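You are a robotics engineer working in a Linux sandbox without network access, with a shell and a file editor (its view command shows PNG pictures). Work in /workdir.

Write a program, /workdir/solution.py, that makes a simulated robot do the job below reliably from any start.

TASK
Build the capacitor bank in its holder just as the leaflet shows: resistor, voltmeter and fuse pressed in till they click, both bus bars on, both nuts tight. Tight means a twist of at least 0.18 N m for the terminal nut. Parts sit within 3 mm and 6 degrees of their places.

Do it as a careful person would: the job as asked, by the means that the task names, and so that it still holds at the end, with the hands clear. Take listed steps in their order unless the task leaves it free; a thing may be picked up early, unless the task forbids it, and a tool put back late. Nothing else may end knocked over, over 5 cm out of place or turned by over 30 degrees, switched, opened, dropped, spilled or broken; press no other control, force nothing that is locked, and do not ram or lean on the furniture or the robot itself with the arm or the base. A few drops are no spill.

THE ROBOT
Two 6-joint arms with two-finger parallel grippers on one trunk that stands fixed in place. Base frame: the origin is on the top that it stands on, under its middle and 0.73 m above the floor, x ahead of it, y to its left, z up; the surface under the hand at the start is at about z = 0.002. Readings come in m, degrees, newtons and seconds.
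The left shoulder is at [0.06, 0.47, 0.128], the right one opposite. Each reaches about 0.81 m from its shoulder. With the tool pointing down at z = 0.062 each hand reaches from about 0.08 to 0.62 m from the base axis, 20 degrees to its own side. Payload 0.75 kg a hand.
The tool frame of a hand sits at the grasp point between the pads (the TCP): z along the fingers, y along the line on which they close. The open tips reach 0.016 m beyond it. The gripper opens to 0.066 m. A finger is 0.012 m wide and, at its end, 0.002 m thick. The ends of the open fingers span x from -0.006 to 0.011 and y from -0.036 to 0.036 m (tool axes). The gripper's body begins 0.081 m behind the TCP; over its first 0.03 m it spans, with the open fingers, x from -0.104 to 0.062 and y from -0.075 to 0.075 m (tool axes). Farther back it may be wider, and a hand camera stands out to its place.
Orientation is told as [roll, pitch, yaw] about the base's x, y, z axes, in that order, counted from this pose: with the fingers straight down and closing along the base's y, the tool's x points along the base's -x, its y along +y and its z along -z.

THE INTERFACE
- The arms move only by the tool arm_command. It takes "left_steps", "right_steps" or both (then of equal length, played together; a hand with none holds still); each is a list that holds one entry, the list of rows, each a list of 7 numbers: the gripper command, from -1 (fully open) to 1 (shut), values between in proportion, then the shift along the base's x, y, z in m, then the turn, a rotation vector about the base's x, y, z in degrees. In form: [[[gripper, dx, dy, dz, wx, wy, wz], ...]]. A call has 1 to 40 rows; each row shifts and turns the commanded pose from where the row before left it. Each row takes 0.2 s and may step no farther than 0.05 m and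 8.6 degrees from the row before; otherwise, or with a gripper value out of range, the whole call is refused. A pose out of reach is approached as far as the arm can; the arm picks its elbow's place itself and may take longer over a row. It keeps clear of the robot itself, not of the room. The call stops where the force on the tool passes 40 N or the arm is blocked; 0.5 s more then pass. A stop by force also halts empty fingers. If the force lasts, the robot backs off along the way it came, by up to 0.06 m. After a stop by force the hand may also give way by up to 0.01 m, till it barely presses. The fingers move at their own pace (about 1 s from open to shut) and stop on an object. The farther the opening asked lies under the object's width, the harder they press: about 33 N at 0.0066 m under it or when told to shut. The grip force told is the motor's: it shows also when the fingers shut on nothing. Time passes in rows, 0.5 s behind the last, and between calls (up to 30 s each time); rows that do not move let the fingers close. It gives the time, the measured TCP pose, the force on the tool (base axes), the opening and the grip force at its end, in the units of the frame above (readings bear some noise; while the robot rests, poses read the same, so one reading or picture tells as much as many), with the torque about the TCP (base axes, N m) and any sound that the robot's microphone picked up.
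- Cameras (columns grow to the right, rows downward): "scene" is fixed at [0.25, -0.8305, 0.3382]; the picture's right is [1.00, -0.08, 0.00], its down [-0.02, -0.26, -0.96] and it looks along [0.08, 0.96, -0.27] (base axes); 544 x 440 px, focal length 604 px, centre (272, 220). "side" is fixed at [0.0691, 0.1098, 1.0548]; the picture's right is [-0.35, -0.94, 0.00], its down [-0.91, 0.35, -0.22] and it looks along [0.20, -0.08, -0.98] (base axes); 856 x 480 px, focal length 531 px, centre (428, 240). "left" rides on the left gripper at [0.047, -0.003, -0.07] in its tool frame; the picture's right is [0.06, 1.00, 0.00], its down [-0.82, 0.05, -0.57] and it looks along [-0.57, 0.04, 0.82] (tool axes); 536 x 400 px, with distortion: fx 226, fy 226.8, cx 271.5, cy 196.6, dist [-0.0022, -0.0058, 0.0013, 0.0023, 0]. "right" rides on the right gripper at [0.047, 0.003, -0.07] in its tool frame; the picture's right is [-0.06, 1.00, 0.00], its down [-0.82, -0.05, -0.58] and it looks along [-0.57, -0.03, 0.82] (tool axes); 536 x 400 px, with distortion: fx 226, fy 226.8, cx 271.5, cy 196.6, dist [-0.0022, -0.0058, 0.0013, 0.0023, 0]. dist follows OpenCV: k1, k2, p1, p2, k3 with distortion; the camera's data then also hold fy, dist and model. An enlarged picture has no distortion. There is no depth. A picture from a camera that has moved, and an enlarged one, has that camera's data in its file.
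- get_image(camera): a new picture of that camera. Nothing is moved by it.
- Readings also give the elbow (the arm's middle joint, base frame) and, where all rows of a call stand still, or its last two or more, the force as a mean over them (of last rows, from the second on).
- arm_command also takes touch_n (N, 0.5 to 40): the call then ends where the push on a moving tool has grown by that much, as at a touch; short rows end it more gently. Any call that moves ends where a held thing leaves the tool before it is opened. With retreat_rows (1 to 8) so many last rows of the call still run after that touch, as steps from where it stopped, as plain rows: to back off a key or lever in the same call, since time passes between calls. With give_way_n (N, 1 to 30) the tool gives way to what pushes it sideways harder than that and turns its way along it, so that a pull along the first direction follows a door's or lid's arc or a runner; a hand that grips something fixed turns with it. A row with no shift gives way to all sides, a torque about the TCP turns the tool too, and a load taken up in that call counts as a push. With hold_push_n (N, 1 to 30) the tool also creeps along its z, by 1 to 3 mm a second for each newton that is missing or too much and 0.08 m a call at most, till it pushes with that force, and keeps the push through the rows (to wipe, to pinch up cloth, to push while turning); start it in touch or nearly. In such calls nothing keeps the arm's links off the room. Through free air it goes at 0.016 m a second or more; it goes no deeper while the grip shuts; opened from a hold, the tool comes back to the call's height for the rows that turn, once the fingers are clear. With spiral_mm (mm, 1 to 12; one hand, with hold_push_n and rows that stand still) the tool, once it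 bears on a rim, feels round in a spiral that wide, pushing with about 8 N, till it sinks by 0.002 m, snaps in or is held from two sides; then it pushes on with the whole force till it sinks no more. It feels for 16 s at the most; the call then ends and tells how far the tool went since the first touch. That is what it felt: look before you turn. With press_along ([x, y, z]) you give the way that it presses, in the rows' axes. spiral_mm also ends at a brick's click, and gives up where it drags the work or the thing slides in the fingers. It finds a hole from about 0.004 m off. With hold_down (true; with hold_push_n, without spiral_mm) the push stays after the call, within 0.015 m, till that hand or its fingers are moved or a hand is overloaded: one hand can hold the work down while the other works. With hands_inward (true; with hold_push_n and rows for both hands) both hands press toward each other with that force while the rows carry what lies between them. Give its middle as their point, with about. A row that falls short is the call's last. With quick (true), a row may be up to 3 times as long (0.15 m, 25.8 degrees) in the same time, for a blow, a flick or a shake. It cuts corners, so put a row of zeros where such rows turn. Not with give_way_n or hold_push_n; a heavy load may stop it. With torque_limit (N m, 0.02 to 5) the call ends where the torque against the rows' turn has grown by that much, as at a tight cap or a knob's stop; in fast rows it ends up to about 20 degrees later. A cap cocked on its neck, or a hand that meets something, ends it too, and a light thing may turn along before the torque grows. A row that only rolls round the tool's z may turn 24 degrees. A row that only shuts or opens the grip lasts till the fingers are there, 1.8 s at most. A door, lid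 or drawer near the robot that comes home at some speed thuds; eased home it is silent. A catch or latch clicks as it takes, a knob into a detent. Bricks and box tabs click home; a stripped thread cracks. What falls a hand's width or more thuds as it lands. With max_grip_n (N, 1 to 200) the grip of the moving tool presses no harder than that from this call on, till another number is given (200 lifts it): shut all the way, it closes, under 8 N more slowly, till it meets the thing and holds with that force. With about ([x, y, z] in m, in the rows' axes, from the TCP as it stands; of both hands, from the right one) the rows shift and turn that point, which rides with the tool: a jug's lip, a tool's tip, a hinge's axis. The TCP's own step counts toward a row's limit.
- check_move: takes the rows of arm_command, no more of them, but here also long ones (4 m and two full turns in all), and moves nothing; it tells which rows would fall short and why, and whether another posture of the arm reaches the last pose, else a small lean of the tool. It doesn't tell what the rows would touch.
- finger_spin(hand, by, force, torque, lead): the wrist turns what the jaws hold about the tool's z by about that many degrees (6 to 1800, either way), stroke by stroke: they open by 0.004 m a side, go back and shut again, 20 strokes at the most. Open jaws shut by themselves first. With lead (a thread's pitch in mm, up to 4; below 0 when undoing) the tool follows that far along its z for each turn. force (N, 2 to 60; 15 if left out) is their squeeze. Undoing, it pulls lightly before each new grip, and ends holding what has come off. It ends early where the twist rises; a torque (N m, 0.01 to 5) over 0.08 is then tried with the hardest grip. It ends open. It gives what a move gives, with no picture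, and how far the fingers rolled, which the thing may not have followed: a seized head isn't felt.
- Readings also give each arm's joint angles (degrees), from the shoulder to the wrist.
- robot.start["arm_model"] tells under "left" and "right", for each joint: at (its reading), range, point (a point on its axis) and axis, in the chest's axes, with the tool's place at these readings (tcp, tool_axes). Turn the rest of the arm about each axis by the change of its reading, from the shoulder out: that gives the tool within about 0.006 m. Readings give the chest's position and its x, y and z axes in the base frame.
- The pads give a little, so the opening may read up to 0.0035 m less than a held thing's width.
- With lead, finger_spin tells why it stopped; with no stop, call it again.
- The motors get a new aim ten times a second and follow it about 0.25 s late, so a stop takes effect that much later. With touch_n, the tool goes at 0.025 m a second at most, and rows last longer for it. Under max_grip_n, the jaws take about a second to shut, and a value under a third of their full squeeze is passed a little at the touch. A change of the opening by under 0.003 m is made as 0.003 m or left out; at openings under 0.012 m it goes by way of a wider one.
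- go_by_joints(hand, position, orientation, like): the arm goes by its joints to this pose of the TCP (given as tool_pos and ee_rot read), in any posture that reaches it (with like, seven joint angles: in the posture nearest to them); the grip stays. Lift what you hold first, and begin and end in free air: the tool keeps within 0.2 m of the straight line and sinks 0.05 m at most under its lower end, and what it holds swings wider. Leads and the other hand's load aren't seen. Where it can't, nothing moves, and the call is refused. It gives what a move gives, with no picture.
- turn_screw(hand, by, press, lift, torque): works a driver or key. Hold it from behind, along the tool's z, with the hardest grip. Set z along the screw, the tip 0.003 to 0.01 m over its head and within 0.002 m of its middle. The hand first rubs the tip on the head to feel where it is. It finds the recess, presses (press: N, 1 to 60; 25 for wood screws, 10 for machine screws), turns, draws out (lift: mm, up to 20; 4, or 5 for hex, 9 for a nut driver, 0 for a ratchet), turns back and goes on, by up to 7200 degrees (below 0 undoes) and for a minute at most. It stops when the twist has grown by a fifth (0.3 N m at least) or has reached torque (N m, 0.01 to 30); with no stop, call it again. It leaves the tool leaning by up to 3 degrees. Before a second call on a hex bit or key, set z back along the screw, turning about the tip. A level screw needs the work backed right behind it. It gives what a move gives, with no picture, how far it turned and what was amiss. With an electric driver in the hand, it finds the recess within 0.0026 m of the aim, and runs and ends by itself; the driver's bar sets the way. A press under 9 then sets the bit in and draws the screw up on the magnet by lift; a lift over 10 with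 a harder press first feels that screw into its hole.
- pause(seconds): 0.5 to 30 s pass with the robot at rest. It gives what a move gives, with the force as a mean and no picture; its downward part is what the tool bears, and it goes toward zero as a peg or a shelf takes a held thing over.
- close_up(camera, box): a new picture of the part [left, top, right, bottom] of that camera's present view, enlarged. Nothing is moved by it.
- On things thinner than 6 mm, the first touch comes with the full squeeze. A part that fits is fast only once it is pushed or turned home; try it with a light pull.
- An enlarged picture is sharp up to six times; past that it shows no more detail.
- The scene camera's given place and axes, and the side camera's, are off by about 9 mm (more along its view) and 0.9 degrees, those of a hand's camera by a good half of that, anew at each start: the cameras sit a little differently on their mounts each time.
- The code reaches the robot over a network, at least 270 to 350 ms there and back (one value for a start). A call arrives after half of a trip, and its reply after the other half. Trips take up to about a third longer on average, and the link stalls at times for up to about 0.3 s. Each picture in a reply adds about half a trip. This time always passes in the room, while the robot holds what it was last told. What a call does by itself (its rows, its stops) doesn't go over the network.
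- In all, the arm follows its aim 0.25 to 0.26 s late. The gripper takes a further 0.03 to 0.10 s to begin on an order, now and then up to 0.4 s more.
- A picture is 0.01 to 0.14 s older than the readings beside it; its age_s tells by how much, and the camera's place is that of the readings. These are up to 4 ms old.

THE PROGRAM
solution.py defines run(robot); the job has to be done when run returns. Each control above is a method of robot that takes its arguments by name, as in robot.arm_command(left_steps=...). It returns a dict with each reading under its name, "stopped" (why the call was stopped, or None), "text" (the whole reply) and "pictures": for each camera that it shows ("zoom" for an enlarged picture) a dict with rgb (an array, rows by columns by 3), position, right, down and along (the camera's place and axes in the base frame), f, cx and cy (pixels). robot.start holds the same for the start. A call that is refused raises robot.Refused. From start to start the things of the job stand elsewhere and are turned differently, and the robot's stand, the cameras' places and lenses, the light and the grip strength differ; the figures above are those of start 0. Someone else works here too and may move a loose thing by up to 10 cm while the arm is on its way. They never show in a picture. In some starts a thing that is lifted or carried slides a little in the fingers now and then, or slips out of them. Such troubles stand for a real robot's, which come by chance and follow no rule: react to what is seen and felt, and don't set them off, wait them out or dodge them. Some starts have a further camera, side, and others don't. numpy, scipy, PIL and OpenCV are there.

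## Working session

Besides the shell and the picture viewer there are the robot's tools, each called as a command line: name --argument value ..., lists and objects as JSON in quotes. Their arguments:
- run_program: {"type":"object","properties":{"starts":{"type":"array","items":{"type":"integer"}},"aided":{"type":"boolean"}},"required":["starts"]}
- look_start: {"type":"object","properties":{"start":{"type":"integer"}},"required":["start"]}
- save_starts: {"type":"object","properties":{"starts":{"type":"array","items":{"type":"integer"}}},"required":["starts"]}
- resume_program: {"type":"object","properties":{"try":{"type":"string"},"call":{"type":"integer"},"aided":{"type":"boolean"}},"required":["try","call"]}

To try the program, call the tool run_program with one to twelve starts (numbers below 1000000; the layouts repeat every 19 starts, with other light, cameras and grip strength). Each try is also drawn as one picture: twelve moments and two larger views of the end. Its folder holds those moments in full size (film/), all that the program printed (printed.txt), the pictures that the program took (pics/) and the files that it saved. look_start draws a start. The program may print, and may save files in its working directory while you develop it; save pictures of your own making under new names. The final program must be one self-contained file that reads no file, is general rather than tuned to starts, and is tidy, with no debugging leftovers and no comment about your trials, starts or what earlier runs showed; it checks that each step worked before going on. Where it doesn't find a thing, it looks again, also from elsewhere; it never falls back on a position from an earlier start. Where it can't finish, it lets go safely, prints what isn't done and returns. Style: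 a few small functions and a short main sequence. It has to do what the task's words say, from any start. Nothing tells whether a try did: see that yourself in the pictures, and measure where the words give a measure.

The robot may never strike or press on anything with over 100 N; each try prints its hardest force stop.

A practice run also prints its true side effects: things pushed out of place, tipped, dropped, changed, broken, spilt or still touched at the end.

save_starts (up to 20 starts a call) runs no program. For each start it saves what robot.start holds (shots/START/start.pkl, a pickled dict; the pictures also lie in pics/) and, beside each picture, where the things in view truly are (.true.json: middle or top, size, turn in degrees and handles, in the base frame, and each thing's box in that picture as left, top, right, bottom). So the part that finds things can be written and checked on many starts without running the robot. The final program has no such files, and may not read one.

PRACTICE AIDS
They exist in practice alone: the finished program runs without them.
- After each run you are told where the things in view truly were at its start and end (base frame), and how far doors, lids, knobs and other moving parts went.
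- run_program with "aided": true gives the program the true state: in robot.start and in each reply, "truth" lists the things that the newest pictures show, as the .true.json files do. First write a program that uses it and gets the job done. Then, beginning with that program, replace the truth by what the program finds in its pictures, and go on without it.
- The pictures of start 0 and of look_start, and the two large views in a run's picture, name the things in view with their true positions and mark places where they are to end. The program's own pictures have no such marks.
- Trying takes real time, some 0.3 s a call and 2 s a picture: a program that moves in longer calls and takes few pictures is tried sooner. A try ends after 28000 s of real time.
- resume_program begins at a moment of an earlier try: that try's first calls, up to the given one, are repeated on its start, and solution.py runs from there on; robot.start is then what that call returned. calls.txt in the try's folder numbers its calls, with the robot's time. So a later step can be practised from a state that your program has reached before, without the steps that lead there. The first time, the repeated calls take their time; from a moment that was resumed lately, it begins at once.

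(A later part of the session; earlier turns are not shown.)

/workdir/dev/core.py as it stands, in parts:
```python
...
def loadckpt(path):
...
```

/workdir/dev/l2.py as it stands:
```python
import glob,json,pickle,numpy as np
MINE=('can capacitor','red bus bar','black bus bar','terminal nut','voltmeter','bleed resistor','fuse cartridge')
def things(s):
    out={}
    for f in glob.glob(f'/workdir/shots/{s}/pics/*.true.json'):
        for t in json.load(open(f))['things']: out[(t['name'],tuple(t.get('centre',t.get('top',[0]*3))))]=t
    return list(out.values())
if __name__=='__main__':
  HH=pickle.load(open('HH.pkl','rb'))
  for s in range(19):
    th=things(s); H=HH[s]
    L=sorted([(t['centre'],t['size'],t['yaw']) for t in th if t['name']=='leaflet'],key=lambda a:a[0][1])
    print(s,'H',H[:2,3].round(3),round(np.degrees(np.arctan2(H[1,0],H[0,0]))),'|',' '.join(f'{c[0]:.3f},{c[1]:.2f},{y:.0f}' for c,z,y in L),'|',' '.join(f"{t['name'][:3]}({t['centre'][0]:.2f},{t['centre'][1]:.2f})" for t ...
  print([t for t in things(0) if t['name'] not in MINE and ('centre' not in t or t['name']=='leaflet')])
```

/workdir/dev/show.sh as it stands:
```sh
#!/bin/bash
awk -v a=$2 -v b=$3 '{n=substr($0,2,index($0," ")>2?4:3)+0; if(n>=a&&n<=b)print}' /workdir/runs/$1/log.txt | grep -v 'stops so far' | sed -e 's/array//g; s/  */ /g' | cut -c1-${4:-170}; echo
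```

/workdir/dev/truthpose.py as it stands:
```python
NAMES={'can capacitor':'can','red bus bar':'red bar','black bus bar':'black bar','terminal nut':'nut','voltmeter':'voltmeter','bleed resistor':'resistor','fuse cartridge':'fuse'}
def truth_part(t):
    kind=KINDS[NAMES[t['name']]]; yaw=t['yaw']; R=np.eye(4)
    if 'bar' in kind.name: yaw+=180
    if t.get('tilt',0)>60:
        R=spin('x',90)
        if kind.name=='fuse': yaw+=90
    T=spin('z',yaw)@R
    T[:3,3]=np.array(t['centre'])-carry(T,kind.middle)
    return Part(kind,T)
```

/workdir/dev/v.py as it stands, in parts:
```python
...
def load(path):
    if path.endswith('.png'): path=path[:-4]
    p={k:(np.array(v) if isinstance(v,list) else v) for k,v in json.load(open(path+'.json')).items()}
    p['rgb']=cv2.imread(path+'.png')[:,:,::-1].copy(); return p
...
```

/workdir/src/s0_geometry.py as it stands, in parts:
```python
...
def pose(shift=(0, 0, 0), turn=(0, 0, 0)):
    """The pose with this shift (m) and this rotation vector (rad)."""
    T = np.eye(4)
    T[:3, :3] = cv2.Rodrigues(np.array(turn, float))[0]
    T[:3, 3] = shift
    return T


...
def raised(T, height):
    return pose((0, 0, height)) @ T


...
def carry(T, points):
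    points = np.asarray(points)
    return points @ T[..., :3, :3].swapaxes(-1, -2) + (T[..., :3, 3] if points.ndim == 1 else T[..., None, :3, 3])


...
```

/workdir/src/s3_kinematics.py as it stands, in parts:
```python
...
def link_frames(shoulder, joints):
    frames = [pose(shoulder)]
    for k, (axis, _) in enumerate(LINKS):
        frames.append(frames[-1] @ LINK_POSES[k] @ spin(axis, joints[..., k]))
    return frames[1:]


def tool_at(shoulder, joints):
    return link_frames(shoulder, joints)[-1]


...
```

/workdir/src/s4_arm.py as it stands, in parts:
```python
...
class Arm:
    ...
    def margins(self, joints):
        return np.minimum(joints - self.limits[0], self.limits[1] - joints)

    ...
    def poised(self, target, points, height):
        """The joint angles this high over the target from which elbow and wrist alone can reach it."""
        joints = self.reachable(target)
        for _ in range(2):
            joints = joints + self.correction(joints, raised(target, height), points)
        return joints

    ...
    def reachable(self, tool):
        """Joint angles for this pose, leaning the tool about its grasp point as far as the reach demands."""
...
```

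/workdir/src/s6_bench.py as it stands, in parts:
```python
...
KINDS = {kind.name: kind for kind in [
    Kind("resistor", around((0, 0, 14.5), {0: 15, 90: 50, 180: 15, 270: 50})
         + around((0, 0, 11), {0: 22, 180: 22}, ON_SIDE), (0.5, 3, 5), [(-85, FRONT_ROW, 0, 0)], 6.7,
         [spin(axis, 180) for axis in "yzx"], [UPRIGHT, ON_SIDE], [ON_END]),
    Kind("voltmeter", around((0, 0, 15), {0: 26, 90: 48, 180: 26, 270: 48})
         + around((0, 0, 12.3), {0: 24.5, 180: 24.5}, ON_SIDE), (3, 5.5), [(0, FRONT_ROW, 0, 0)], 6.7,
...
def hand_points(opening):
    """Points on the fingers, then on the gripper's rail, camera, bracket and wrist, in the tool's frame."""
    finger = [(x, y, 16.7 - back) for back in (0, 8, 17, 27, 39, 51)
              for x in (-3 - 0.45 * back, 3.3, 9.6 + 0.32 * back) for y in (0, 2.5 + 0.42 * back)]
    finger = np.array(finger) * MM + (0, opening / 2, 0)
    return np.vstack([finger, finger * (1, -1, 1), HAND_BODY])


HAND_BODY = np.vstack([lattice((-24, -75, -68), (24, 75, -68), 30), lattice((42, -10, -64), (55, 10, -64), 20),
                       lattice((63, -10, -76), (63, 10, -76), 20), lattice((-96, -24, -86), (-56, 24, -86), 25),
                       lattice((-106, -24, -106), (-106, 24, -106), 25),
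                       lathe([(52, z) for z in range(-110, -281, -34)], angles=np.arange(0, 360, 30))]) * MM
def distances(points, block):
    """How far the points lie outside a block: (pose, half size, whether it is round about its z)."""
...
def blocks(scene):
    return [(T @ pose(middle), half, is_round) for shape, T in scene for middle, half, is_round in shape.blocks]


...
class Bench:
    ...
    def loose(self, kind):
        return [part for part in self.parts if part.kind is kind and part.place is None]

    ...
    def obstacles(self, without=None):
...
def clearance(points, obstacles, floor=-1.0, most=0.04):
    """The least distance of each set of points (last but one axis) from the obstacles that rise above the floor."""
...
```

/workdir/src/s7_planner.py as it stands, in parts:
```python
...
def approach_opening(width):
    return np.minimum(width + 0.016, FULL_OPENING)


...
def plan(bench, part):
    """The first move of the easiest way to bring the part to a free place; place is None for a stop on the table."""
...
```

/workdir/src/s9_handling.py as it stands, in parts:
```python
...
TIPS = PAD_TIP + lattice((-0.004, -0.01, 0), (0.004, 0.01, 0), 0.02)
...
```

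```bash
cd /workdir && dev/show.sh 033_start218 705 712 520; dev/show.sh 033_start218 815 822 520; dev/show.sh 033_start220 160 168 520; ls /workdir/runs/033_start218 | head; sed -n 700,712p runs/033_start218/calls.txt | cut -c1-300
```

```text
[705 1409.3] fit place_seen holder share 0.88 moved [ 1.8 0.9 -0.1 0.2 0. 0.2] at [368.1 -40.3 9.9]
[705 1409.3] fit look_into can share 0.99 moved [-0.7 0.1 0.8 -0.1 -0. 0. ] at [368.6 -66.6 10.7]
[705 1409.3] fit look_into can share 0.62 moved [-5.4 1.9 -1. -0.5 -0.5 6.6] at [370.3 -61.9 18.7]
[705 1409.3] INTO can [-0.7 0.1 0.8 -0.3 -0. 0. ] foot 0.9 (([369., -67., 45.]), [(-90.0, 0)])
[705 1409.3] RESULT [0.8 0.5 1.1 0.2 0.1 0.1] (([369., -67., 45.]), [(-90.0, 0)]) goal [364.4 -65.6 45.3]
[705 1409.3] CHECKPOINT can call 705
[705 1409.3] MOVE can cost 3.8 left lean -38>50 width 40 from [182.9 180.4 22.2] to [ 222.4 -101.5 1. ] place None
[707 1420.0] fit look_at can share 0.88 moved [-0. -0.1 0. -0.6 -0.3 0.3] at [149.7 192. 18.6]
[709 1422.5] fit look_at can share 0.90 moved [ 0.1 -0. 0. 0. 0.1 0.2] at [149.7 191.9 18.6]
[710 1425.3] * arm_command stopped in row 7 (left hand): the force on the tool passed its limit at 43 N (the readings are from after the stop); the commanded pose is now the measured one stopped in row 7 (left hand): the force on the tool passed its limit at 43 N (the readings are from after the stop); the commanded pose is now the measured one
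[710 1425.3] TROUBLE Trouble('the left hand was stopped on its way (stopped in row 7 (left hand): the force on the tool passed its limit at 43 N (the readings are from after the stop); the commanded pose is now the measured one)') hand [208. 164.6 58.9] opening 0.0559 truth (([191., 181., 24.]), [(-113.0, 88)])
[710 1425.3] CHECKPOINT can call 710
[710 1425.3] MOVE can cost 4.1 left lean 49>-40 width 40 from [183. 180.3 22. ] to [ 222.4 -101.5 1. ] place None
[712 1438.2] fit look_at can share 0.90 moved [ 0.2 -0.7 0.7 1.2 0.5 0.3] at [150.4 191.7 19.4]

[815 1629.4] likest [0.483, 0.464, 0.331, 0.303, 0.167, 0.16]
[815 1629.4] fit examine black bar share 0.92 moved [-10.4 -3. -1.3 -0.9 1.5 -1.5] at [302.3 128.6 11.5]
[815 1629.4] fit examine black bar share 0.87 moved [ 6.4 0.4 -0.2 1.6 -1.3 -1. ] at [300.1 121.7 8.9]
[815 1629.4] fit examine black bar share 0.65 moved [-1.7 -0.3 1.5 -1.5 -1.1 0.6] at [308.8 130.9 8.2]
[815 1629.4] fit examine black bar share 0.67 moved [-10.8 0.3 1.4 1.6 1.1 0.7] at [308.8 131.1 8.2]
[815 1629.4] fit examine black bar share 0.30 moved [-9.5 -2.9 -1. 0.4 0.3 0.7] at [311.5 132.3 -0. ]
[815 1629.4] fit examine black bar share 0.32 moved [ 9.6 2.6 -0.2 -0.2 -0.7 0.6] at [311.2 132.3 0.8]
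[815 1629.4] likest [0.631, 0.609, 0.478, 0.461, 0.411, 0.356]
[815 1629.4] fit examine black bar share 0.94 moved [-1.4 -2.1 -1.1 -0.6 0.4 -2.4] at [301.4 129. 13.6]
[815 1629.4] fit examine black bar share 0.87 moved [-0.5 1.7 -0.9 0.6 0.1 -1.4] at [300.7 127.2 13.2]
[815 1629.4] fit examine black bar share 0.70 moved [12. -0.2 -0. 0.9 0.4 -0.8] at [282.9 93.1 12.7]
[815 1629.4] fit examine black bar share 0.62 moved [12.8 -0.5 -0.1 -0.8 -0.1 -1.2] at [321.2 163.5 10.6]
[815 1629.4] fit examine black bar share 0.70 moved [ 1.3 0.8 -0.5 0.6 0.1 -1.3] at [327.7 176.1 11. ]
[815 1629.4] fit examine black bar share 0.66 moved [-12.1 -0.4 -0.3 -0.8 -0.3 -0.9] at [282.7 93.3 13.3]
[815 1629.4] EXAMINE black bar [312.7 122.6 13.8] -> [313.2 122.4 13.5] -119 [ 0. -1. -0.] (([319., 123., 14.]), [(60.0, 102)])
[815 1629.4] MISSING []
[815 1629.4] CHECKPOINT black bar call 815
[815 1629.4] MOVE black bar cost 20.1 left lean -31>60 width 28 from [313.2 122.4 13.5] to [140. 100. 1.] place None
[817 1638.2] fit look_at black bar share 0.58 moved [-0.3 1.1 -0.5 -0.4 0.9 -1.5] at [301.1 129.5 12.6]
[819 1640.5] fit look_at black bar share 0.58 moved [-0.2 1.1 -0.3 -0.3 0.2 -1.2] at [300.9 129.8 11.4]
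[820 1643.4] * arm_command stopped in row 7 (left hand): the force on the tool passed its limit at 44 N (the readings are from after the stop); the commanded pose is now the measured one stopped in row 7 (left hand): the force on the tool passed its limit at 44 N (the readings are from after the stop); the commanded pose is now the measured one
[820 1643.4] TROUBLE Trouble('the left hand was stopped on its way (stopped in row 7 (left hand): the force on the tool passed its limit at 44 N (the readings are from after the stop); the commanded pose is now the measured one)') hand [355.4 150.3 60.7] opening 0.0439 truth (([319., 123., 14.]), [(60.0, 102)])
[820 1643.4] CHECKPOINT black bar call 820
[820 1643.4] MOVE black bar cost 20.1 left lean -1>0 width 28 from [312.6 123. 11.4] to [163.3 131.7 8.5] place None
[822 1648.3] fit look_at black bar share 0.82 moved [ 0.4 -1.7 -0.6 -1.1 -0.9 -1.7] at [300.2 129.7 13.2]

[160 376.3] likest [0.913, 0.908, 0.806, 0.806, 0.788, 0.771]
[160 376.3] fit examine resistor share 1.00 moved [ 0.1 -1.8 -0.9 0.4 1.2 0.3] at [ 169.5 -135.6 6.8]
[160 376.3] lettering 0.074
[160 376.3] lettering 0.043
[160 376.3] fit examine resistor share 1.00 moved [-0.5 -1.9 1. -0.1 1.1 -0.4] at [ 190.9 -140.9 6.7]
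[160 376.3] lettering 0.071
[160 376.3] lettering 0.041
[160 376.3] fit examine resistor share 0.60 moved [ 0.4 -2.2 1.5 -2.9 -0.1 1.3] at [ 183.9 -139.2 2.5]
[160 376.3] lettering -0.030
[160 376.3] lettering -0.030
[160 376.3] fit examine resistor share 0.60 moved [-0.4 2.2 1.5 2.9 0.1 1.3] at [ 183.9 -139.2 2.5]
[160 376.3] lettering -0.030
[160 376.3] lettering -0.030
[160 376.3] fit examine resistor share 1.00 moved [ 1.6 -1.8 0.2 -0.1 -13.6 0. ] at [ 190.9 -140.9 6.8]
[160 376.3] lettering 0.071
[160 376.3] lettering 0.041
[160 376.3] fit examine resistor share 1.00 moved [ 3.5 -1.7 0.4 0.4 -13.6 -0. ] at [ 169.5 -135.7 6.9]
[160 376.3] lettering 0.074
[160 376.3] lettering 0.043
[160 376.3] likest [0.944, 0.935, 0.931, 0.931]
[160 376.3] fit examine resistor share 1.00 moved [-0. -0.1 -0. 0.2 0.1 0.2] at [ 169.5 -135.6 6.8]
[160 376.3] lettering 0.074
[160 376.3] lettering 0.043
[160 376.3] EXAMINE resistor [ 180.4 -138.6 6.7] -> [ 180.2 -138.2 6.7] 76 [ 0. 1. -0.] (([ 181., -136., 8.]), [(77.0, 90)])
[160 376.3] RESULT [ 1.8 -0.9 0.1 1. -0.8 0.3] (([ 181., -136., 8.]), [(77.0, 90)]) goal [ 180. -140. 8.6]
[160 376.3] CHECKPOINT resistor call 160
[160 376.3] MOVE resistor cost 7.3 right lean -40>50 width 50 from [ 180.2 -138.2 6.7] to [ 180. -140. 1.] place None
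[162 387.4] fit look_at resistor share 1.00 moved [-0.4 0.8 0. 0.6 -0. 0.2] at [ 169.4 -136. 7.5]
[164 389.5] fit look_at resistor share 1.00 moved [ 0. -0.2 -0.3 0.7 0.1 0. ] at [ 169.1 -135.9 7.3]
[164 389.5] lettering 0.062
[164 389.5] lettering 0.030
[165 391.4] * arm_command stopped in row 3 (right hand): the force on the tool passed its limit at 50 N (the readings are from after the stop); the commanded pose is now the measured one stopped in row 3 (right hand): the force on the tool passed its limit at 50 N (the readings are from after the stop); the commanded pose is now the measured one
[165 391.4] TROUBLE Trouble('the right hand was stopped on its way (stopped in row 3 (right hand): the force on the tool passed its limit at 50 N (the readings are from after the stop); the commanded pose is now the measured one)') hand [ 232. -143.2 68. ] opening 0.0658 truth (([ 181., -136., 8.]), [(77.0, 90)])
[165 391.4] CHECKPOINT resistor call 165
[165 391.4] MOVE resistor cost 8.0 right lean 51>-40 width 50 from [ 179.8 -138.5 7.2] to [ 235. -100. 1.] place None
[167 400.9] fit look_at resistor share 1.00 moved [ 0.2 0.1 0.2 1. -0.2 0.3] at [ 169.3 -135.7 7.5]
[167 400.9] lettering 0.094
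[167 400.9] lettering 0.056

calls.txt
ckpt
film
film.png
fits
log.txt
pics
printed.txt
solution.py
700 1401.9 s arm_command
701 1403.0 s arm_command
702 1404.5 s arm_command
703 1406.5 s arm_command
704 1409.3 s arm_command
705 1409.7 s close_up
706 1420.0 s arm_command
707 1420.4 s close_up
708 1422.5 s arm_command
709 1422.8 s close_up
710 1425.3 s arm_command
711 1438.2 s arm_command
712 1438.5 s close_up
```

```bash
cd /workdir && cat dev/pl2.py; cat dev/core.py; cat dev/build.py; cat dev/ed.py; cat src/s3_kinematics.py src/s5_calibration.py
```

```text
# plans for fallen parts
from pl import *
rng=np.random.default_rng(int(sys.argv[1])); name=sys.argv[2]; kind=KINDS[name]
for trial in range(int(sys.argv[3])):
    s=int(rng.integers(19)); b=bench_of(s); b.is_upset=True
    for k in KINDS.values():
        if k is kind: break
        for i,p in enumerate(b.loose(k)): p.pose,p.place=b.holder@k.places[i],i
    p=b.loose(kind)[0]
    while True:
        rest=(kind.rests+kind.tumbles)[rng.integers(1,len(kind.rests+kind.tumbles))]
        if name=='can': rest=ON_END@spin('z',rng.choice([rng.uniform(-30,-20),rng.uniform(200,210),rng.uniform(-20,200)]))
        T=kind.resting(rest,(rng.uniform(.1,.53),b.holder[1,3]+rng.uniform(-.3,.42),.001),[rng.uniform(0,360)])[0]
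        if clearance(carry(T,lattice(kind.middle-kind.size/2,kind.middle+kind.size/2,.01)),b.obstacles(p))>0.001: break
    p.pose=T; t0=time.time(); m=plan(b,p); txt=f'{s} at {p.middle[:2].round(2)} up {T[2,:3].round(1)} cost {m.cost:.1f} {time.time()-t0:.0f}s:'
    for k in range(5):
        if not np.isfinite(m.cost): break
        c=clearance(carry(p.pose@m.grasp,hand_points(approach_opening(m.width))),b.obstacles(p),p.bottom)
        txt+=f' {m.arm.name[0].upper()}{lean(p.pose@m.grasp)}>{lean(m.goal@m.grasp)}'+(f'(c{c*1000:.0f})' if c<.008 else '')
        p.pose,p.place=m.goal,m.place
        if m.place is not None: break
        m=plan(b,p)
    print(txt,flush=True)
import glob,json,pickle,os,sys
def _src(pats):
    for p in pats:
        for f in sorted(glob.glob('/workdir/src/'+p)):
            exec(compile(open(f).read(),f,'exec'),globals())
_src(os.environ.get('SRC','s*_*.py').split())
np.set_printoptions(precision=2,suppress=True,linewidth=170)
def campose(p):
    T=np.eye(4); T[:3,:3]=Rotation.from_matrix(np.array([p['right'],p['down'],p['along']]).T).as_matrix(); T[:3,3]=p['position']; return T
def loadpic(path):
    if path.endswith('.png'): path=path[:-4]
    p={k:(np.array(v) if isinstance(v,list) else v) for k,v in json.load(open(path+'.json')).items()}
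    p['rgb']=cv2.imread(path+'.png')[:,:,::-1].copy()
    return undist(p)
def undist(p):
    if 'dist' in p:
        p=dict(p)
        K=np.array([[p['f'],0,p['cx']],[0,p['fy'],p['cy']],[0,0,1]]); K2=K.copy(); K2[1,1]=p['f']
        p['rgb']=cv2.undistort(p['rgb'],K,np.array(p.pop('dist')),None,K2)
    return p
def loadview(path):
    p=loadpic(path); return View(p,campose(p))
def draw(view,shape,T,others=(),img=None,k=2,reach=3):
    if img is None: img=cv2.resize(view.rgb,None,fx=k,fy=k,interpolation=cv2.INTER_CUBIC)
    e=outline(view,shape,T,list(others))
    if len(e[0]):
        off,st,px,n=find_edges(view,T,e,reach)
        for p,s,o in zip(px,st,off):
            cv2.circle(img,tuple(((p+0.5)*k-0.5).round().astype(int)),1,(0,255,0) if s>0.5 and abs(o)<1.5 else (255,0,255),-1 if k>1 else 1)
    return img
def save(name,rgb): cv2.imwrite('/workdir/pics/'+name,np.ascontiguousarray(rgb[:,:,::-1]))
def grid(ims,cols,name='a.png',w=None):
    if w: ims=[cv2.resize(i,(w,int(w*i.shape[0]/i.shape[1])),interpolation=cv2.INTER_AREA) for i in ims]
    H=max(i.shape[0] for i in ims); W=max(i.shape[1] for i in ims)
    ims=[np.pad(i,((0,H-i.shape[0]),(0,W-i.shape[1]),(0,0))) for i in ims]
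    while len(ims)%cols: ims.append(ims[0]*0)
    save(name,np.vstack([np.hstack(ims[k:k+cols]) for k in range(0,len(ims),cols)]))
def show6(T): t=twist(T); return np.r_[t[:3]*1000,t[3:]/DEG]
def loadckpt(path):
    st=pickle.load(open(path,'rb')); arms=[]
    for d in st['arms']:
        a=Arm.__new__(Arm); a.__dict__.update(d); arms.append(a)
    b=Bench(arms,st['holder'])
    for name,d in st['parts']:
        p=Part(KINDS[name],None); p.__dict__.update(d); b.parts.append(p)
    return b
import glob,sys
s=''.join(open(f).read() for f in sorted(glob.glob('/workdir/src/s*_*.py')))
for f in sys.argv[1:]: s+='\n\n'+open('/workdir/dev/'+f).read()
open('/workdir/solution.py','w').write(s); compile(s,'s','exec'); print(len(s.splitlines()),'lines')
def sub(f,a,b,n=1):
    f='/workdir/'+f; s=open(f).read(); assert a in s,(f,a); open(f,'w').write(s.replace(a,b) if n==0 else s.replace(a,b,n))
def between(f,a,b,new):
    f='/workdir/'+f; s=open(f).read(); i=s.index(a); j=s.index(b,i) if b else len(s); open(f,'w').write(s[:i]+new+s[j:])


# ---------------------------------------------------------------- the arms' joints (degrees)

LINKS = [("z", (0, 0, 0)), ("y", (0, 0, 0)), ("y", (0.06, 0, 0.3)), ("z", (0, 0, 0.3)), ("y", (0, 0, 0)),
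         ("z", (0, 0, 0.1997))]
LINK_POSES = [pose(shift) for _, shift in LINKS]
WAIST_RANGES = {"left": (-75, 100), "right": (-100, 75)}
OTHER_RANGES = [(-95, 66), (31, 146), (-110, 110), (8, 122), (-165, 165)]


def link_frames(shoulder, joints):
    frames = [pose(shoulder)]
    for k, (axis, _) in enumerate(LINKS):
        frames.append(frames[-1] @ LINK_POSES[k] @ spin(axis, joints[..., k]))
    return frames[1:]


def tool_at(shoulder, joints):
    return link_frames(shoulder, joints)[-1]


def joints_for(shoulder, tool):
    """The joint angles, elbow up, that put the tool there; out of reach the elbow comes out straight."""
    wrist = tool[..., :3, 3] - LINKS[5][1][2] * tool[..., :3, 2] - shoulder
    (offset, _, rise), fore = LINKS[2][1], LINKS[3][1][2]
    upper, crook = np.hypot(offset, rise), np.arctan2(offset, rise)
    bend = np.arccos(np.clip((norm(wrist) ** 2 - upper ** 2 - fore ** 2) / (2 * upper * fore), -1, 1))
    lean = np.arctan2(norm(wrist[..., :2]), wrist[..., 2]) - np.arctan2(np.sin(bend), upper / fore + np.cos(bend))
    waist, lift, elbow = heading(wrist), (lean - crook) / DEG, (bend + crook) / DEG
    R = spin("y", -lift - elbow) @ spin("z", -waist) @ tool
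    return np.stack([waist, lift, elbow, heading(R[..., 2]), np.arccos(np.clip(R[..., 2, 2], -1, 1)) / DEG,
                     heading(R[..., 2, :] * (-1, 1, 1, 1))], -1)


def lag_range(joints):
    """How far the aim of each joint lies from its reading: the sag, less and plus the friction."""
    lift, fore = joints[1] * DEG, (joints[1] + joints[2]) * DEG
    hand = tool_at(np.zeros(3), np.r_[0, joints[1:]])[0, 2]
    sag = -np.array([0, 0.83 * np.sin(lift + 0.2) + 0.66 * np.sin(fore) + 0.26 * hand,
                     0.45 * np.sin(fore) + 0.18 * hand, 0, 0, 0])
    friction = np.array([0.1, 0.1 + 0.45 * abs(sag[1]), 0.27, 0.12, 0.16, 0.1])
    return sag - friction, sag + friction


# ---------------------------------------------------------------- finding the holder and calibrating the arms on it

def aimed(arm, point, distance, outward=0, sideways=0, roll=0):
    """The joint angles from which the hand's camera sees the point, with the tool leaning and rolled so."""
    bearing = flat(*point, heading(point - arm.shoulder))
    return arm.reachable(bearing @ spin("y", -outward) @ spin("x", sideways) @ spin("z", roll) @ DOWN
                         @ pose((-0.02, 0, -distance)))


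PARKING = np.array([0.26, 0, 0.17])


def is_parked(arm):
    return norm(arm.tool[:3, 3] - arm.shoulder - PARKING) < 0.05


def park(arm):
    """Take the hand up and out of the other one's way."""
    if not is_parked(arm):
        arm.follow([arm.reachable(raised(arm.tool, max(0.2 - arm.tool[2, 3], 0))),
                    arm.reachable(pose(arm.shoulder + PARKING) @ DOWN)], 0)


def from_above(view, height, step):
    """The view laid out on a level: its features, which cells it sees, and the cells' places."""
    xs, ys = np.arange(-0.06, 0.66, step), np.arange(-0.62, 0.62, step)
    places = np.stack(np.broadcast_arrays(xs[:, None], ys[None], height), -1)
    pixels = view.project(places)
    return sample(view.features, pixels), view.inside(pixels).astype(np.float32), places


def find_holder(view, others):
    """The holder's pose and found share, from where the pattern of its plate and sockets matches best."""
    def contrast(light, seen):
        fine, coarse = (cv2.GaussianBlur(light * seen, (0, 0), s) / (cv2.GaussianBlur(seen, (0, 0), s) + 1e-3)
                        for s in (1.5, 7))
        return np.tanh((fine - coarse) / 0.06) * seen

    colours, seen, places = from_above(view, PLATE_TOP, 2 * MM)
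    picture, guesses = contrast(colours[..., 2], seen), []
    cells = np.stack(np.meshgrid(*[np.arange(-180, 181, 2)] * 2, 0, indexing="ij"), -1)[:, :, 0]
    for yaw in range(-130, -49, 4):
        x, y, _ = np.moveaxis(carry(spin("z", -yaw), cells), -1, 0)
        pattern = np.where((abs(x) < 155) & (y > -82) & (y < 38), 0.12, 0).astype(np.float32)
        pattern[np.hypot(x - 85, y - FRONT_ROW) < 13] = -0.12
        for middle, length, width in ((-85, 29, 11.5), (0, 28, 17)):
            pattern[abs(np.maximum(abs(x - middle) - length, abs(y - FRONT_ROW) - width) + 2.5) < 2.5] = -0.12
        pattern = contrast(pattern, np.ones_like(pattern))
        match = cv2.filter2D(picture, -1, pattern / np.sum(pattern ** 2), borderType=cv2.BORDER_CONSTANT)
        guesses.append((match.max(), *places.reshape(-1, 3)[match.argmax()], yaw))
    return max((fit_holder(view, flat(*guess[1:]), others) for guess in sorted(guesses)[-4:]), key=lambda f: f[1])


def fit_holder(view, guess, others):
    spread = [0.03] * 3 + [0.1] * 3
    return fit([view], HOLDER, fit([view], HOLDER, guess, spread, 0.015, others)[0], spread, 0.005, others)


def sighting(view, T, information):
    """A fitted pose as the camera saw it, and the matrix that scales its errors to their spread."""
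    spread = np.linalg.inv(information + 0.01 * np.eye(6)) + np.diag(np.repeat([0.2 * MM, 0.12 * DEG], 3) ** 2)
    return inv(view.camera) @ T, np.linalg.cholesky(np.linalg.inv(spread)).T


def adjust(arms, told, holder, sightings):
    """Set the arms' joint offsets and camera mounts to what explains the sightings; returns the holder's pose."""
    spread = np.r_[np.tile([1.2, 0.8, 0.8, 2.5, 1.2, 3] + [4 * MM] * 3 + [0.4 * DEG] * 3, 2), 0.05, 0.05, 10]

    def apply(x):
        for arm, mount, own in zip(arms, told, (x * spread)[:24].reshape(2, 12)):
            arm.offsets, arm.mount = own[:6], pose(own[6:9], own[9:]) @ mount
        dx, dy, turn = (x * spread)[24:]
        return flat(holder[0, 3] + dx, holder[1, 3] + dy, PLATE_TOP, heading(holder[:, 0]) + turn)

    def errors(x):
        place, misses = apply(x), []
        for arm, read, seen, scale in sightings:
            chain = np.eye(4) if read is None else inv(place) @ tool_at(arm.shoulder, read + arm.offsets)
            misses.append(scale @ twist(chain @ arm.mount @ seen))
        return np.concatenate(misses + [x])

    return apply(least_squares(errors, np.zeros(27), loss="soft_l1", f_scale=2, max_nfev=30).x)


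def calibrate(arms):
    """Show the holder to each hand's camera from many sides; returns the holder's pose."""
    told, sightings, holder = [arm.mount for arm in arms], [], None
    looks = [(30, 0.24, 10, 0, 60), (30, 0.18, 10, 0, 140), (80, 0.17, 0, 0, 90), (70, 0.17, 15, 25, 30),
             (-30, 0.18, 35, 0, -20), (60, 0.16, 10, -25, -80), (50, 0.15, 5, 0, -140), (110, 0.15, 0, 0, -60),
             (60, 0.26, 40, 0, 0)]
    for arm in arms:
        views, side = [], np.sign(arm.shoulder[1])
        for y, x in itertools.product((0.03, 0.15), (0.35, 0.25, 0.45)):
            if holder is None:
                arm.follow([aimed(arm, np.array([x, side * y, 0]), 0.28, 10, 0, side * 55)])
                found, share, _ = find_holder(arm.view(), [arm.fingers()])
                holder = found if share > 0.5 else None
        if holder is None:
            raise Trouble("the holder was not found")
        for along, distance, outward, sideways, roll in looks:
            point = carry(holder, (-side * along * MM, -0.025, 0))
            arm.follow([aimed(arm, point, distance, outward, side * sideways, side * roll)])
            views.append(view := arm.view())
            found, share, information = fit_holder(view, holder, [arm.fingers()])
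            if share < 0.6:
                found, share, information = find_holder(view, [arm.fingers()])
            if share >= 0.6:
                sightings.append((arm, arm.read, *sighting(view, found, information)))
                holder = adjust(arms, told, holder, sightings)
        if sum(seen[0] is arm for seen in sightings) < 5:
            raise Trouble("the holder could not be seen well enough")
        for view in views:
            view.camera = arm.mount
        found, share, information = fit(views, finger_shape(arm.opening / MM), np.eye(4),
                                        [2 * MM] * 3 + [0.2 * DEG] * 3, 0.005)
        if share > 0.6:
            sightings.append((arm, None, *sighting(views[0], found, information)))
            holder = adjust(arms, told, holder, sightings)
        park(arm)
    return holder
```

```bash
cd /workdir/dev && cat > q3.py <<'E'
from core import *
for run,ck,name in (('033_start218',705,'can'),('033_start218',815,'black bar'),('033_start220',160,'resistor')):
    b=loadckpt(f'/workdir/runs/{run}/ckpt/{ck}.pkl'); st=pickle.load(open(f'/workdir/runs/{run}/ckpt/{ck}.pkl','rb')); b.mishaps=st['mishaps']; b.is_upset=True
    ms=[plan(b,p) for p in b.loose(KINDS[name])]; m=min(ms,key=lambda m:m.cost)
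    arm,part=m.arm,m.part; target=part.pose@m.grasp
    print(name,m.cost,arm.name,'target',target[:3,3]*1000,'z axis',target[:3,2],'x axis',target[:3,0])
    path=[arm.reachable(target@pose((0,0,-.045))),arm.reachable(raised(target,.025)),arm.poised(target,TIPS,.014),arm.poised(target,TIPS,.007),arm.reachable(target)]
    pts=hand_points(approach_opening(m.width))
    for j in path:
        T=tool_at(arm.shoulder,j); P=carry(T,pts); fr=link_frames(arm.shoulder,j)
        print('  j',j,'margin',arm.margins(j).min().round(1),'tcp',T[:3,3]*1000,'low body',(P[-len(HAND_BODY):,2].min()*1000).round(1),'clear',(clearance(P,b.obstacles(part),0.002)*1000).round(1),'own',(clearance(P,blocks([(part.kind.shape,part.pose)]))*1000).round(1),'elbow',fr[2][:3,3]*1000,'wrist',fr[4][:3,3]*1000)
E
OMP_NUM_THREADS=1 python3 q3.py
```

```text
can 3.8035911408732987 left target [196.16 173.6   24.53] z axis [-0.56  0.26 -0.78] x axis [-0.74  0.26  0.62]
  j [-52.61  27.58  92.37 -17.11  94.71 -28.36] margin 20.7 tcp [221.58 162.06  59.83] low body 66.8 clear 3.3 own 19.9 elbow [176.54 317.39 366.23] wrist [334.39 110.87 216.46]
  j [-54.38  24.73  99.64 -18.05  90.05 -28.46] margin 18.9 tcp [196.16 173.6   49.53] low body 56.5 clear 19.0 own 10.7 elbow [164.73 323.7  375.5 ] wrist [308.97 122.41 206.16]
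  j [-54.38  27.5   98.53 -18.06  90.68 -28.03] margin 18.9 tcp [196.43 173.17  37.94] low body 40.1 clear 18.8 own 7.6 elbow [171.57 314.15 366.51] wrist [312.9  116.92 190.09]
  j [-54.38  27.5   99.59 -18.06  88.58 -27.66] margin 18.9 tcp [196.3  173.38  31.23] low body 35.8 clear 19.0 own 7.7 elbow [171.57 314.15 366.51] wrist [310.97 119.61 185.63]
  j [-54.38  27.5  100.66 -18.09  86.44 -27.28] margin 18.9 tcp [196.16 173.6   24.53] low body 31.5 clear 19.0 own 8.0 elbow [171.57 314.15 366.51] wrist [308.97 122.41 181.16]
black bar 20.060213145511717 left target [337.23 140.45  22.43] z axis [-0.46  0.21 -0.86] x axis [-0.74  0.44  0.51]
  j [-44.37  44.72  58.02 -10.2  106.22 -15.07] margin 19.0 tcp [358.04 130.79  61.14] low body 85.3 clear -5.3 own 32.3 elbow [241.25 292.57 299.06] wrist [450.41  87.93 232.92]
  j [-45.21  40.66  68.28 -10.36  99.97 -14.75] margin 25.2 tcp [337.23 140.45  47.43] low body 71.6 clear -1.7 own 14.9 elbow [229.68 298.97 316.57] wrist [429.6   97.58 219.21]
  j [-45.21  42.62  67.4  -10.37 100.26 -14.58] margin 23.3 tcp [337.45 140.2   36.12] low body 57.5 clear -1.8 own 7.7 elbow [234.11 294.51 308.25] wrist [432.7   94.46 205.58]
  j [-45.21  42.62  68.56 -10.31  98.46 -14.36] margin 23.3 tcp [337.34 140.32  29.27] low body 52.0 clear -1.8 own 6.0 elbow [234.11 294.51 308.25] wrist [431.19  95.98 199.88]
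  j [-45.21  42.62  69.73 -10.27  96.62 -14.13] margin 23.3 tcp [337.23 140.45  22.43] low body 46.6 clear -1.7 own 6.0 elbow [234.11 294.51 308.25] wrist [429.6   97.58 194.21]
resistor 7.331675571993285 right target [ 196.18 -142.19   16.95] z axis [-0.63  0.16 -0.76] x axis [-0.74  0.18  0.65]
  j [ 45.01  22.23 104.46  34.31  79.1   44.12] margin 30.3 tcp [ 224.39 -149.2    51.3 ] low body 54.9 clear 3.2 own 34.8 elbow [ 179.51 -350.45  383.  ] wrist [ 349.57 -180.32  203.74]
  j [ 48.62  21.22 108.46  36.41  75.02  44.72] margin 26.7 tcp [ 196.18 -142.19   41.95] low body 45.5 clear 26.8 own 15.2 elbow [ 168.74 -346.56  385.95] wrist [ 321.36 -173.31  194.39]
  j [ 48.62  24.36 106.75  36.17  76.42  44.14] margin 26.7 tcp [ 196.61 -141.61   30.39] low body 30.0 clear 12.6 own 8.1 elbow [ 177.92 -336.14  376.54] wrist [ 327.33 -166.53  179.28]
  j [ 48.62  24.36 108.01  36.6   74.15  43.22] margin 26.7 tcp [ 196.4  -141.89   23.66] low body 25.3 clear 11.3 own 7.9 elbow [ 177.92 -336.14  376.54] wrist [ 324.43 -169.83  174.35]
  j [ 48.62  24.36 109.31  37.12  71.82  42.23] margin 26.7 tcp [ 196.18 -142.19   16.95] low body 20.5 clear 10.5 own 8.0 elbow [ 177.92 -336.14  376.54] wrist [ 321.36 -173.31  169.39]
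```

```bash
cd /workdir/dev && cat pl.py; cat > q4.py <<'E'
from core import *
for run,ck,name in (('033_start218',705,'can'),('033_start218',815,'black bar'),('033_start220',160,'resistor')):
    b=loadckpt(f'/workdir/runs/{run}/ckpt/{ck}.pkl'); st=pickle.load(open(f'/workdir/runs/{run}/ckpt/{ck}.pkl','rb')); b.mishaps=st['mishaps']; b.is_upset=True
    ms=[plan(b,p) for p in b.loose(KINDS[name])]; m=min(ms,key=lambda m:m.cost)
    arm,part=m.arm,m.part; target=part.pose@m.grasp
    print(name,m.cost,arm.name,'z axis',target[:3,2])
    pts=hand_points(approach_opening(m.width))
    for back in (.07,.045,.03,.015,0):
        P=carry(target@pose((0,0,-back)),pts)
        d=np.array([distances(P,o) for o in b.obstacles(part)]); o,i=np.unravel_index(d.argmin(),d.shape); ob=b.obstacles(part)[o]
        print('  back',back,'clear',(d.min()*1000).round(1),'point',pts[i]*1000,'at',P[i]*1000,'block',ob[0][:3,3]*1000,ob[1]*1000)
E
OMP_NUM_THREADS=1 python3 q4.py
```

```text
import os,time
os.environ['SRC']='s[0-9]_*.py'
import core
from core import *
exec(open('/workdir/dev/truthpose.py').read())
from l2 import things
HH=pickle.load(open('/workdir/dev/HH.pkl','rb'))
def A(n,y):
    a=Arm.__new__(Arm); a.name=n; a.shoulder=np.array([.06,y,.128]); a.offsets=np.zeros(6); return a
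arms=[A('left',.47),A('right',-.47)]
def bench_of(s):
    H=HH[s]; b=Bench(arms,flat(H[0,3],H[1,3],PLATE_TOP,heading(H[:,0])))
    b.parts=[truth_part(t) for t in things(s) if t['name'] in NAMES]
    return b
def lean(T): return round(np.degrees(np.arccos(min(1,-T[2,2])))*(1 if T[2,0]<0 else -1))
if __name__=='__main__':
  for s in map(int,sys.argv[1:]):
    b=bench_of(s); out=[]; t0=time.time(); n=0
    for name,kind in KINDS.items():
        for _ in kind.places:
            ps=[p for p in b.parts if p.kind is kind and p.place is None]
            if not ps: out.append(name+' MISSING'); continue
            m=min((plan(b,p) for p in ps),key=lambda m:m.cost); n+=len(ps); p=m.part; txt=f'{name[:3]} {m.cost:.1f}:'
            for k in range(5):
                if not np.isfinite(m.cost): break
                c=clearance(carry(p.pose@m.grasp,hand_points(approach_opening(m.width))),b.obstacles(p),p.bottom)
                txt+=f' {m.arm.name[0].upper()}{"w" if kind.is_long and m.width>.02 else ""}{lean(p.pose@m.grasp)}>{lean(m.goal@m.grasp)}'+(f'(c{c*1000:.0f})' if c<.008 else '')
                p.pose,p.place=m.goal,m.place
                if m.place is not None: break
                m=plan(b,p); n+=1
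            out.append(txt)
    print(s,f'{(time.time()-t0)/n:.1f}s',' | '.join(out),flush=True)
can 3.8035911408732987 left z axis [-0.56  0.26 -0.78]
  back 0.07 clear 9.7 point [-96.   0. -86.] at [355.52 108.83  87.49] block [355.54  96.29  79.15] [3.2  3.2  5.85]
  back 0.045 clear 3.3 point [-106.  -24. -106.] at [351.45  85.18  76.31] block [355.54  96.29  41.65] [10.5  10.5  31.65]
  back 0.03 clear 4.0 point [-106.  -24. -106.] at [342.97  89.02  64.55] block [355.54  96.29  41.65] [10.5  10.5  31.65]
  back 0.015 clear 10.8 point [-106.  -24. -106.] at [334.5   92.87  52.78] block [355.54  96.29  41.65] [10.5  10.5  31.65]
  back 0 clear 19.0 point [-106.  -24. -106.] at [326.03  96.71  41.02] block [355.54  96.29  41.65] [10.5  10.5  31.65]
black bar 20.060213145511717 left z axis [-0.46  0.21 -0.86]
  back 0.07 clear -0.6 point [ -6.6 -22.    8.7] at [359.84 105.18  72.73] block [355.54  96.29  41.65] [10.5  10.5  31.65]
  back 0.045 clear -5.3 point [-10.65 -31.64  -0.3 ] at [350.78  98.43  57.31] block [355.54  96.29  41.65] [10.5  10.5  31.65]
  back 0.03 clear -4.3 point [-15.15 -35.84 -10.3 ] at [349.78  93.87  50.9 ] block [355.54  96.29  41.65] [10.5  10.5  31.65]
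  back 0.015 clear -1.8 point [-20.55 -22.   -22.3 ] at [359.1  104.26  44.99] block [355.54  96.29  41.65] [10.5  10.5  31.65]
  back 0 clear -1.7 point [-25.95 -22.   -34.3 ] at [361.72 102.55  39.67] block [355.54  96.29  41.65] [10.5  10.5  31.65]
resistor 7.331675571993285 right z axis [-0.63  0.16 -0.76]
  back 0.07 clear 6.9 point [-96.   0. -86.] at [ 365.2  -183.71   74.02] block [ 381.8  -178.63   41.65] [10.5  10.5  31.65]
  back 0.045 clear 3.2 point [-106.    0. -106.] at [ 369.49 -184.73   63.75] block [ 381.8  -178.63   41.65] [10.5  10.5  31.65]
  back 0.03 clear 11.5 point [-106.    0. -106.] at [ 360.09 -182.39   52.3 ] block [ 381.8  -178.63   41.65] [10.5  10.5  31.65]
  back 0.015 clear 17.4 point [-20.55 -33.   -22.3 ] at [ 226.97 -183.74   32.04] block [ 242.75 -172.     11.99] [8.7  8.7  6.25]
  back 0 clear 10.5 point [-96. -24. -86.] at [ 315.62 -196.12   20.51] block [350.73 -43.43   7.5 ] [155.    60.05   2.5 ]
```

```bash
cd /workdir/dev && (OMP_NUM_THREADS=1 python3 pl.py 0 1 2 3 4 5 6 7 8 9 > /tmp/plA0.txt & OMP_NUM_THREADS=1 python3 pl.py 10 11 12 13 14 15 16 17 18 > /tmp/plA1.txt; wait); cat /tmp/plA0.txt /tmp/plA1.txt
```

```text
Still running in the background as job /tmp/bash_jobs.1000/69a6430bdd1a (pid 14463).
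```

```bash
cat /tmp/bash_jobs.1000/69a6430bdd1a/rc 2>/dev/null; pgrep -af pl.py; cat /tmp/plA0.txt /tmp/plA1.txt; cd /workdir; diff -r src bak/src_2030 && echo "src unchanged"
```

```text
0
0 2.6s res 10.4: L30>30 R-40>50(c8) L0>0 | vol 0.6: R0>0 | fus 10.1: R20>20 R50>-40 R0>0 | can 0.1: L0>0 | can 0.4: L10>10 | can 1.3: L20>20 | can 2.0: L-10>-10 R0>0 | bla 3.7: R20>20 L0>0 | red 0.3: R0>0 | nut 0.2: R0>0 | nut 2.1: R-10>-10 L0>0
1 2.7s res 9.1: L10>10 L-40>50(c7) L0>0 | vol 0.9: R0>0 | fus 11.1: L-20>-20(c5) L-40>50 R0>0 | can 0.1: L0>0 | can 0.4: R-10>-10 | can 1.9: L10>10 R0>0 | can 2.1: L10>10 | bla 0.9: L0>0 | red 7.1: Rw30>30 R0>0 | nut 0.2: R0>0 | nut 2.0: R-10>-10 L0>0
2 2.6s res 9.3: L10>10 R50>-40 L0>0 | vol 0.4: R0>0 | fus 6.5: R-40>50 R0>0 | can 0.1: L0>0 | can 0.2: L0>0 | can 0.8: L10>10 | can 2.9: L-30>-30 R0>0 | bla 0.3: L0>0 | red 1.2: R0>0 | nut 0.3: R0>0 | nut 2.2: R10>10 L0>0
3 4.1s res 8.9: R-10>-10 L-40>50 L0>0 | vol 0.4: R0>0 | fus 8.9: R0>0 R-40>50 R0>0 | can 0.2: L0>0 | can 0.3: R10>10 | can 0.6: L10>10 | can 3.2: L-30>-30 R0>0 | bla 1.7: L0>0 | red 0.3: R0>0 | nut 1.3: R0>0 | nut 3.2: R-30>-30 L0>0
4 3.5s res 9.1: R20>20 L-40>50 R0>0 | vol 0.9: R0>0 | fus 9.5: R10>10 L-40>50 R0>0 | can 0.1: R0>0 | can 1.5: L20>20 | can 2.1: L-10>-10 R0>0 | can 2.1: L-10>-10 R0>0 | bla 2.7: R-20>-20 | red 0.8: R0>0 | nut 0.2: R0>0 | nut 2.9: R10>10 L0>0
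5 2.6s res 10.2: R10>10 R-40>50 L0>0 | vol 0.5: R0>0 | fus 8.3: L-30>60 L-10>-10 | can 0.1: L0>0 | can 0.1: L0>0 | can 0.3: R0>0 | can 0.4: L0>0 | bla 1.6: L-20>-20 | red 1.5: R-10>-10 | nut 0.2: R0>0 | nut 2.3: L10>10 L0>0
6 3.3s res 8.9: R-10>-10 L-40>50 L0>0 | vol 0.3: R0>0 | fus 10.4: R-10>-10(c4) R50>-40 R0>0 | can 0.2: L0>0 | can 0.9: L-10>-10 | can 2.2: L-20>-20 | can 2.3: L-20>-20 R0>0 | bla 3.7: L-30>-30 L10>10 | red 2.5: R-20>-20 | nut 0.4: R0>0 | nut 2.6: R-20>-20 L0>0
7 3.1s res 9.8: R0>0 L-40>50(c5) L0>0 | vol 1.1: R10>10 | fus 10.9: L20>20 R-40>50 R0>0 | can 0.1: L0>0 | can 0.1: L0>0 | can 0.3: L0>0 | can 1.3: L-10>-10 | bla 1.6: L-10>-10 | red 3.3: R-10>-10 R-10>-10 | nut 0.2: R0>0 | nut 2.6: L10>10 L0>0
8 1.9s res 7.1: L50>-40(c7) L0>0 | vol 1.9: R10>10 | fus 6.9: R-40>50 R0>0 | can 0.1: L0>0 | can 0.1: L0>0 | can 0.4: L0>0 | can 2.2: L10>10 | bla 2.8: L10>10 | red 7.1: Rw-20>-20 R10>10 | nut 0.2: R0>0 | nut 2.0: R10>10 L0>0
9 3.2s res 9.1: R10>10 R-40>50 L0>0 | vol 0.9: R0>0 | fus 9.6: R10>10 R-40>50 R0>0 | can 0.1: L0>0 | can 0.4: L10>10 | can 1.5: L-20>-20 | can 2.1: L-10>-10 R0>0 | bla 0.4: L0>0 | red 0.8: R0>0 | nut 0.9: R0>0 | nut 3.3: R10>10 L0>0
10 2.5s res 9.1: R10>10 R-40>50 L0>0 | vol 1.1: R10>10 | fus 8.3: R0>0 R-40>50 R0>0 | can 0.1: L0>0 | can 0.1: L0>0 | can 0.8: L-10>-10 | can 3.5: L-20>-20 L10>10 | bla 2.7: L-20>-20 | red 1.5: L10>10 | nut 0.2: R0>0 | nut 0.2: L0>0
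11 2.7s res 9.4: R50>-40(c7) R10>10 | vol 0.3: R0>0 | fus 9.0: R-30>60(c7) R0>0 | can 0.1: L0>0 | can 0.4: L10>10 | can 1.8: L-20>-20 | can 2.9: L-30>-30 R0>0 | bla 0.8: L0>0 | red 5.5: L40>40 | nut 1.1: R0>0 | nut 2.4: R-10>-10 L0>0
12 1.4s res 10.3: R0>0 R-40>50 L0>0 | vol 0.7: L0>0 | fus 6.5: R-40>50 R0>0 | can 0.1: L0>0 | can 0.1: L0>0 | can 0.2: L0>0 | can 1.8: L10>10 | bla 1.9: L-10>-10 | red 1.3: R-10>-10 | nut 0.2: R0>0 | nut 0.4: L0>0
13 2.2s res 7.6: R-40>50(c6) L0>0 | vol 3.9: R-20>-20 L0>0 | fus 7.6: R-30>60 R0>0 | can 0.1: L0>0 | can 0.1: L0>0 | can 0.3: L0>0 | can 1.4: L10>10 | bla 1.0: L0>0 | red 1.8: R10>10(c7) | nut 0.2: R0>0 | nut 2.5: L-20>-20 L0>0
14 3.1s res 11.9: L-20>-20 L50>-40 L0>0 | vol 2.6: R-10>-10 | fus 10.2: R-30>-30 R-40>50 R0>0 | can 0.1: L0>0 | can 0.2: L0>0 | can 0.3: L0>0 | can 3.6: L-30>-30 R0>0 | bla 0.5: L0>0 | red 1.4: R10>10 | nut 0.2: R0>0 | nut 2.5: R10>10 L0>0
15 2.7s res 6.8: R-40>50 L0>0 | vol 1.3: L10>10 | fus 8.0: L-30>60 R-10>-10 | can 0.1: R0>0 | can 0.3: L10>10 | can 1.4: L-10>-10 | can 2.4: L-10>-10 R0>0 | bla 3.7: L-20>-20 L10>10 | red 1.3: R-10>-10 | nut 0.2: R0>0 | nut 2.9: R-20>-20 L0>0
16 2.2s res 9.5: L-20>-20 L-40>50 L0>0 | vol 3.6: R20>20(c6) L0>0 | fus 7.3: R50>-40(c7) R0>0 | can 0.1: L0>0 | can 0.4: L-10>-10 | can 1.4: L-10>-10 | can 3.0: L-30>-30 R0>0 | bla 0.4: L0>0 | red 8.8: Rw30>30 R-10>-10 | nut 0.2: R0>0 | nut 2.0: R-10>-10 L0>0
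17 1.8s res 9.4: L-10>-10 L-40>50 L0>0 | vol 1.4: R-10>-10 | fus 10.3: R0>0 R-40>50 L0>0 | can 0.1: L0>0 | can 0.1: L0>0 | can 0.2: L0>0 | can 1.1: L10>10 | bla 0.4: L0>0 | red 1.4: R-10>-10 | nut 0.3: R0>0 | nut 2.1: R10>10 L0>0
18 1.6s res 10.8: R20>20 R50>-40 L10>10 | vol 0.4: R0>0 | fus 6.3: R-40>50 R0>0 | can 0.2: L0>0 | can 0.7: L-10>-10 | can 2.5: L-20>-20 | can 3.0: L-30>-30 R0>0 | bla 1.0: L10>10 | red 1.2: R0>0 | nut 0.2: R0>0 | nut 2.1: R10>10 L0>0
src unchanged
```

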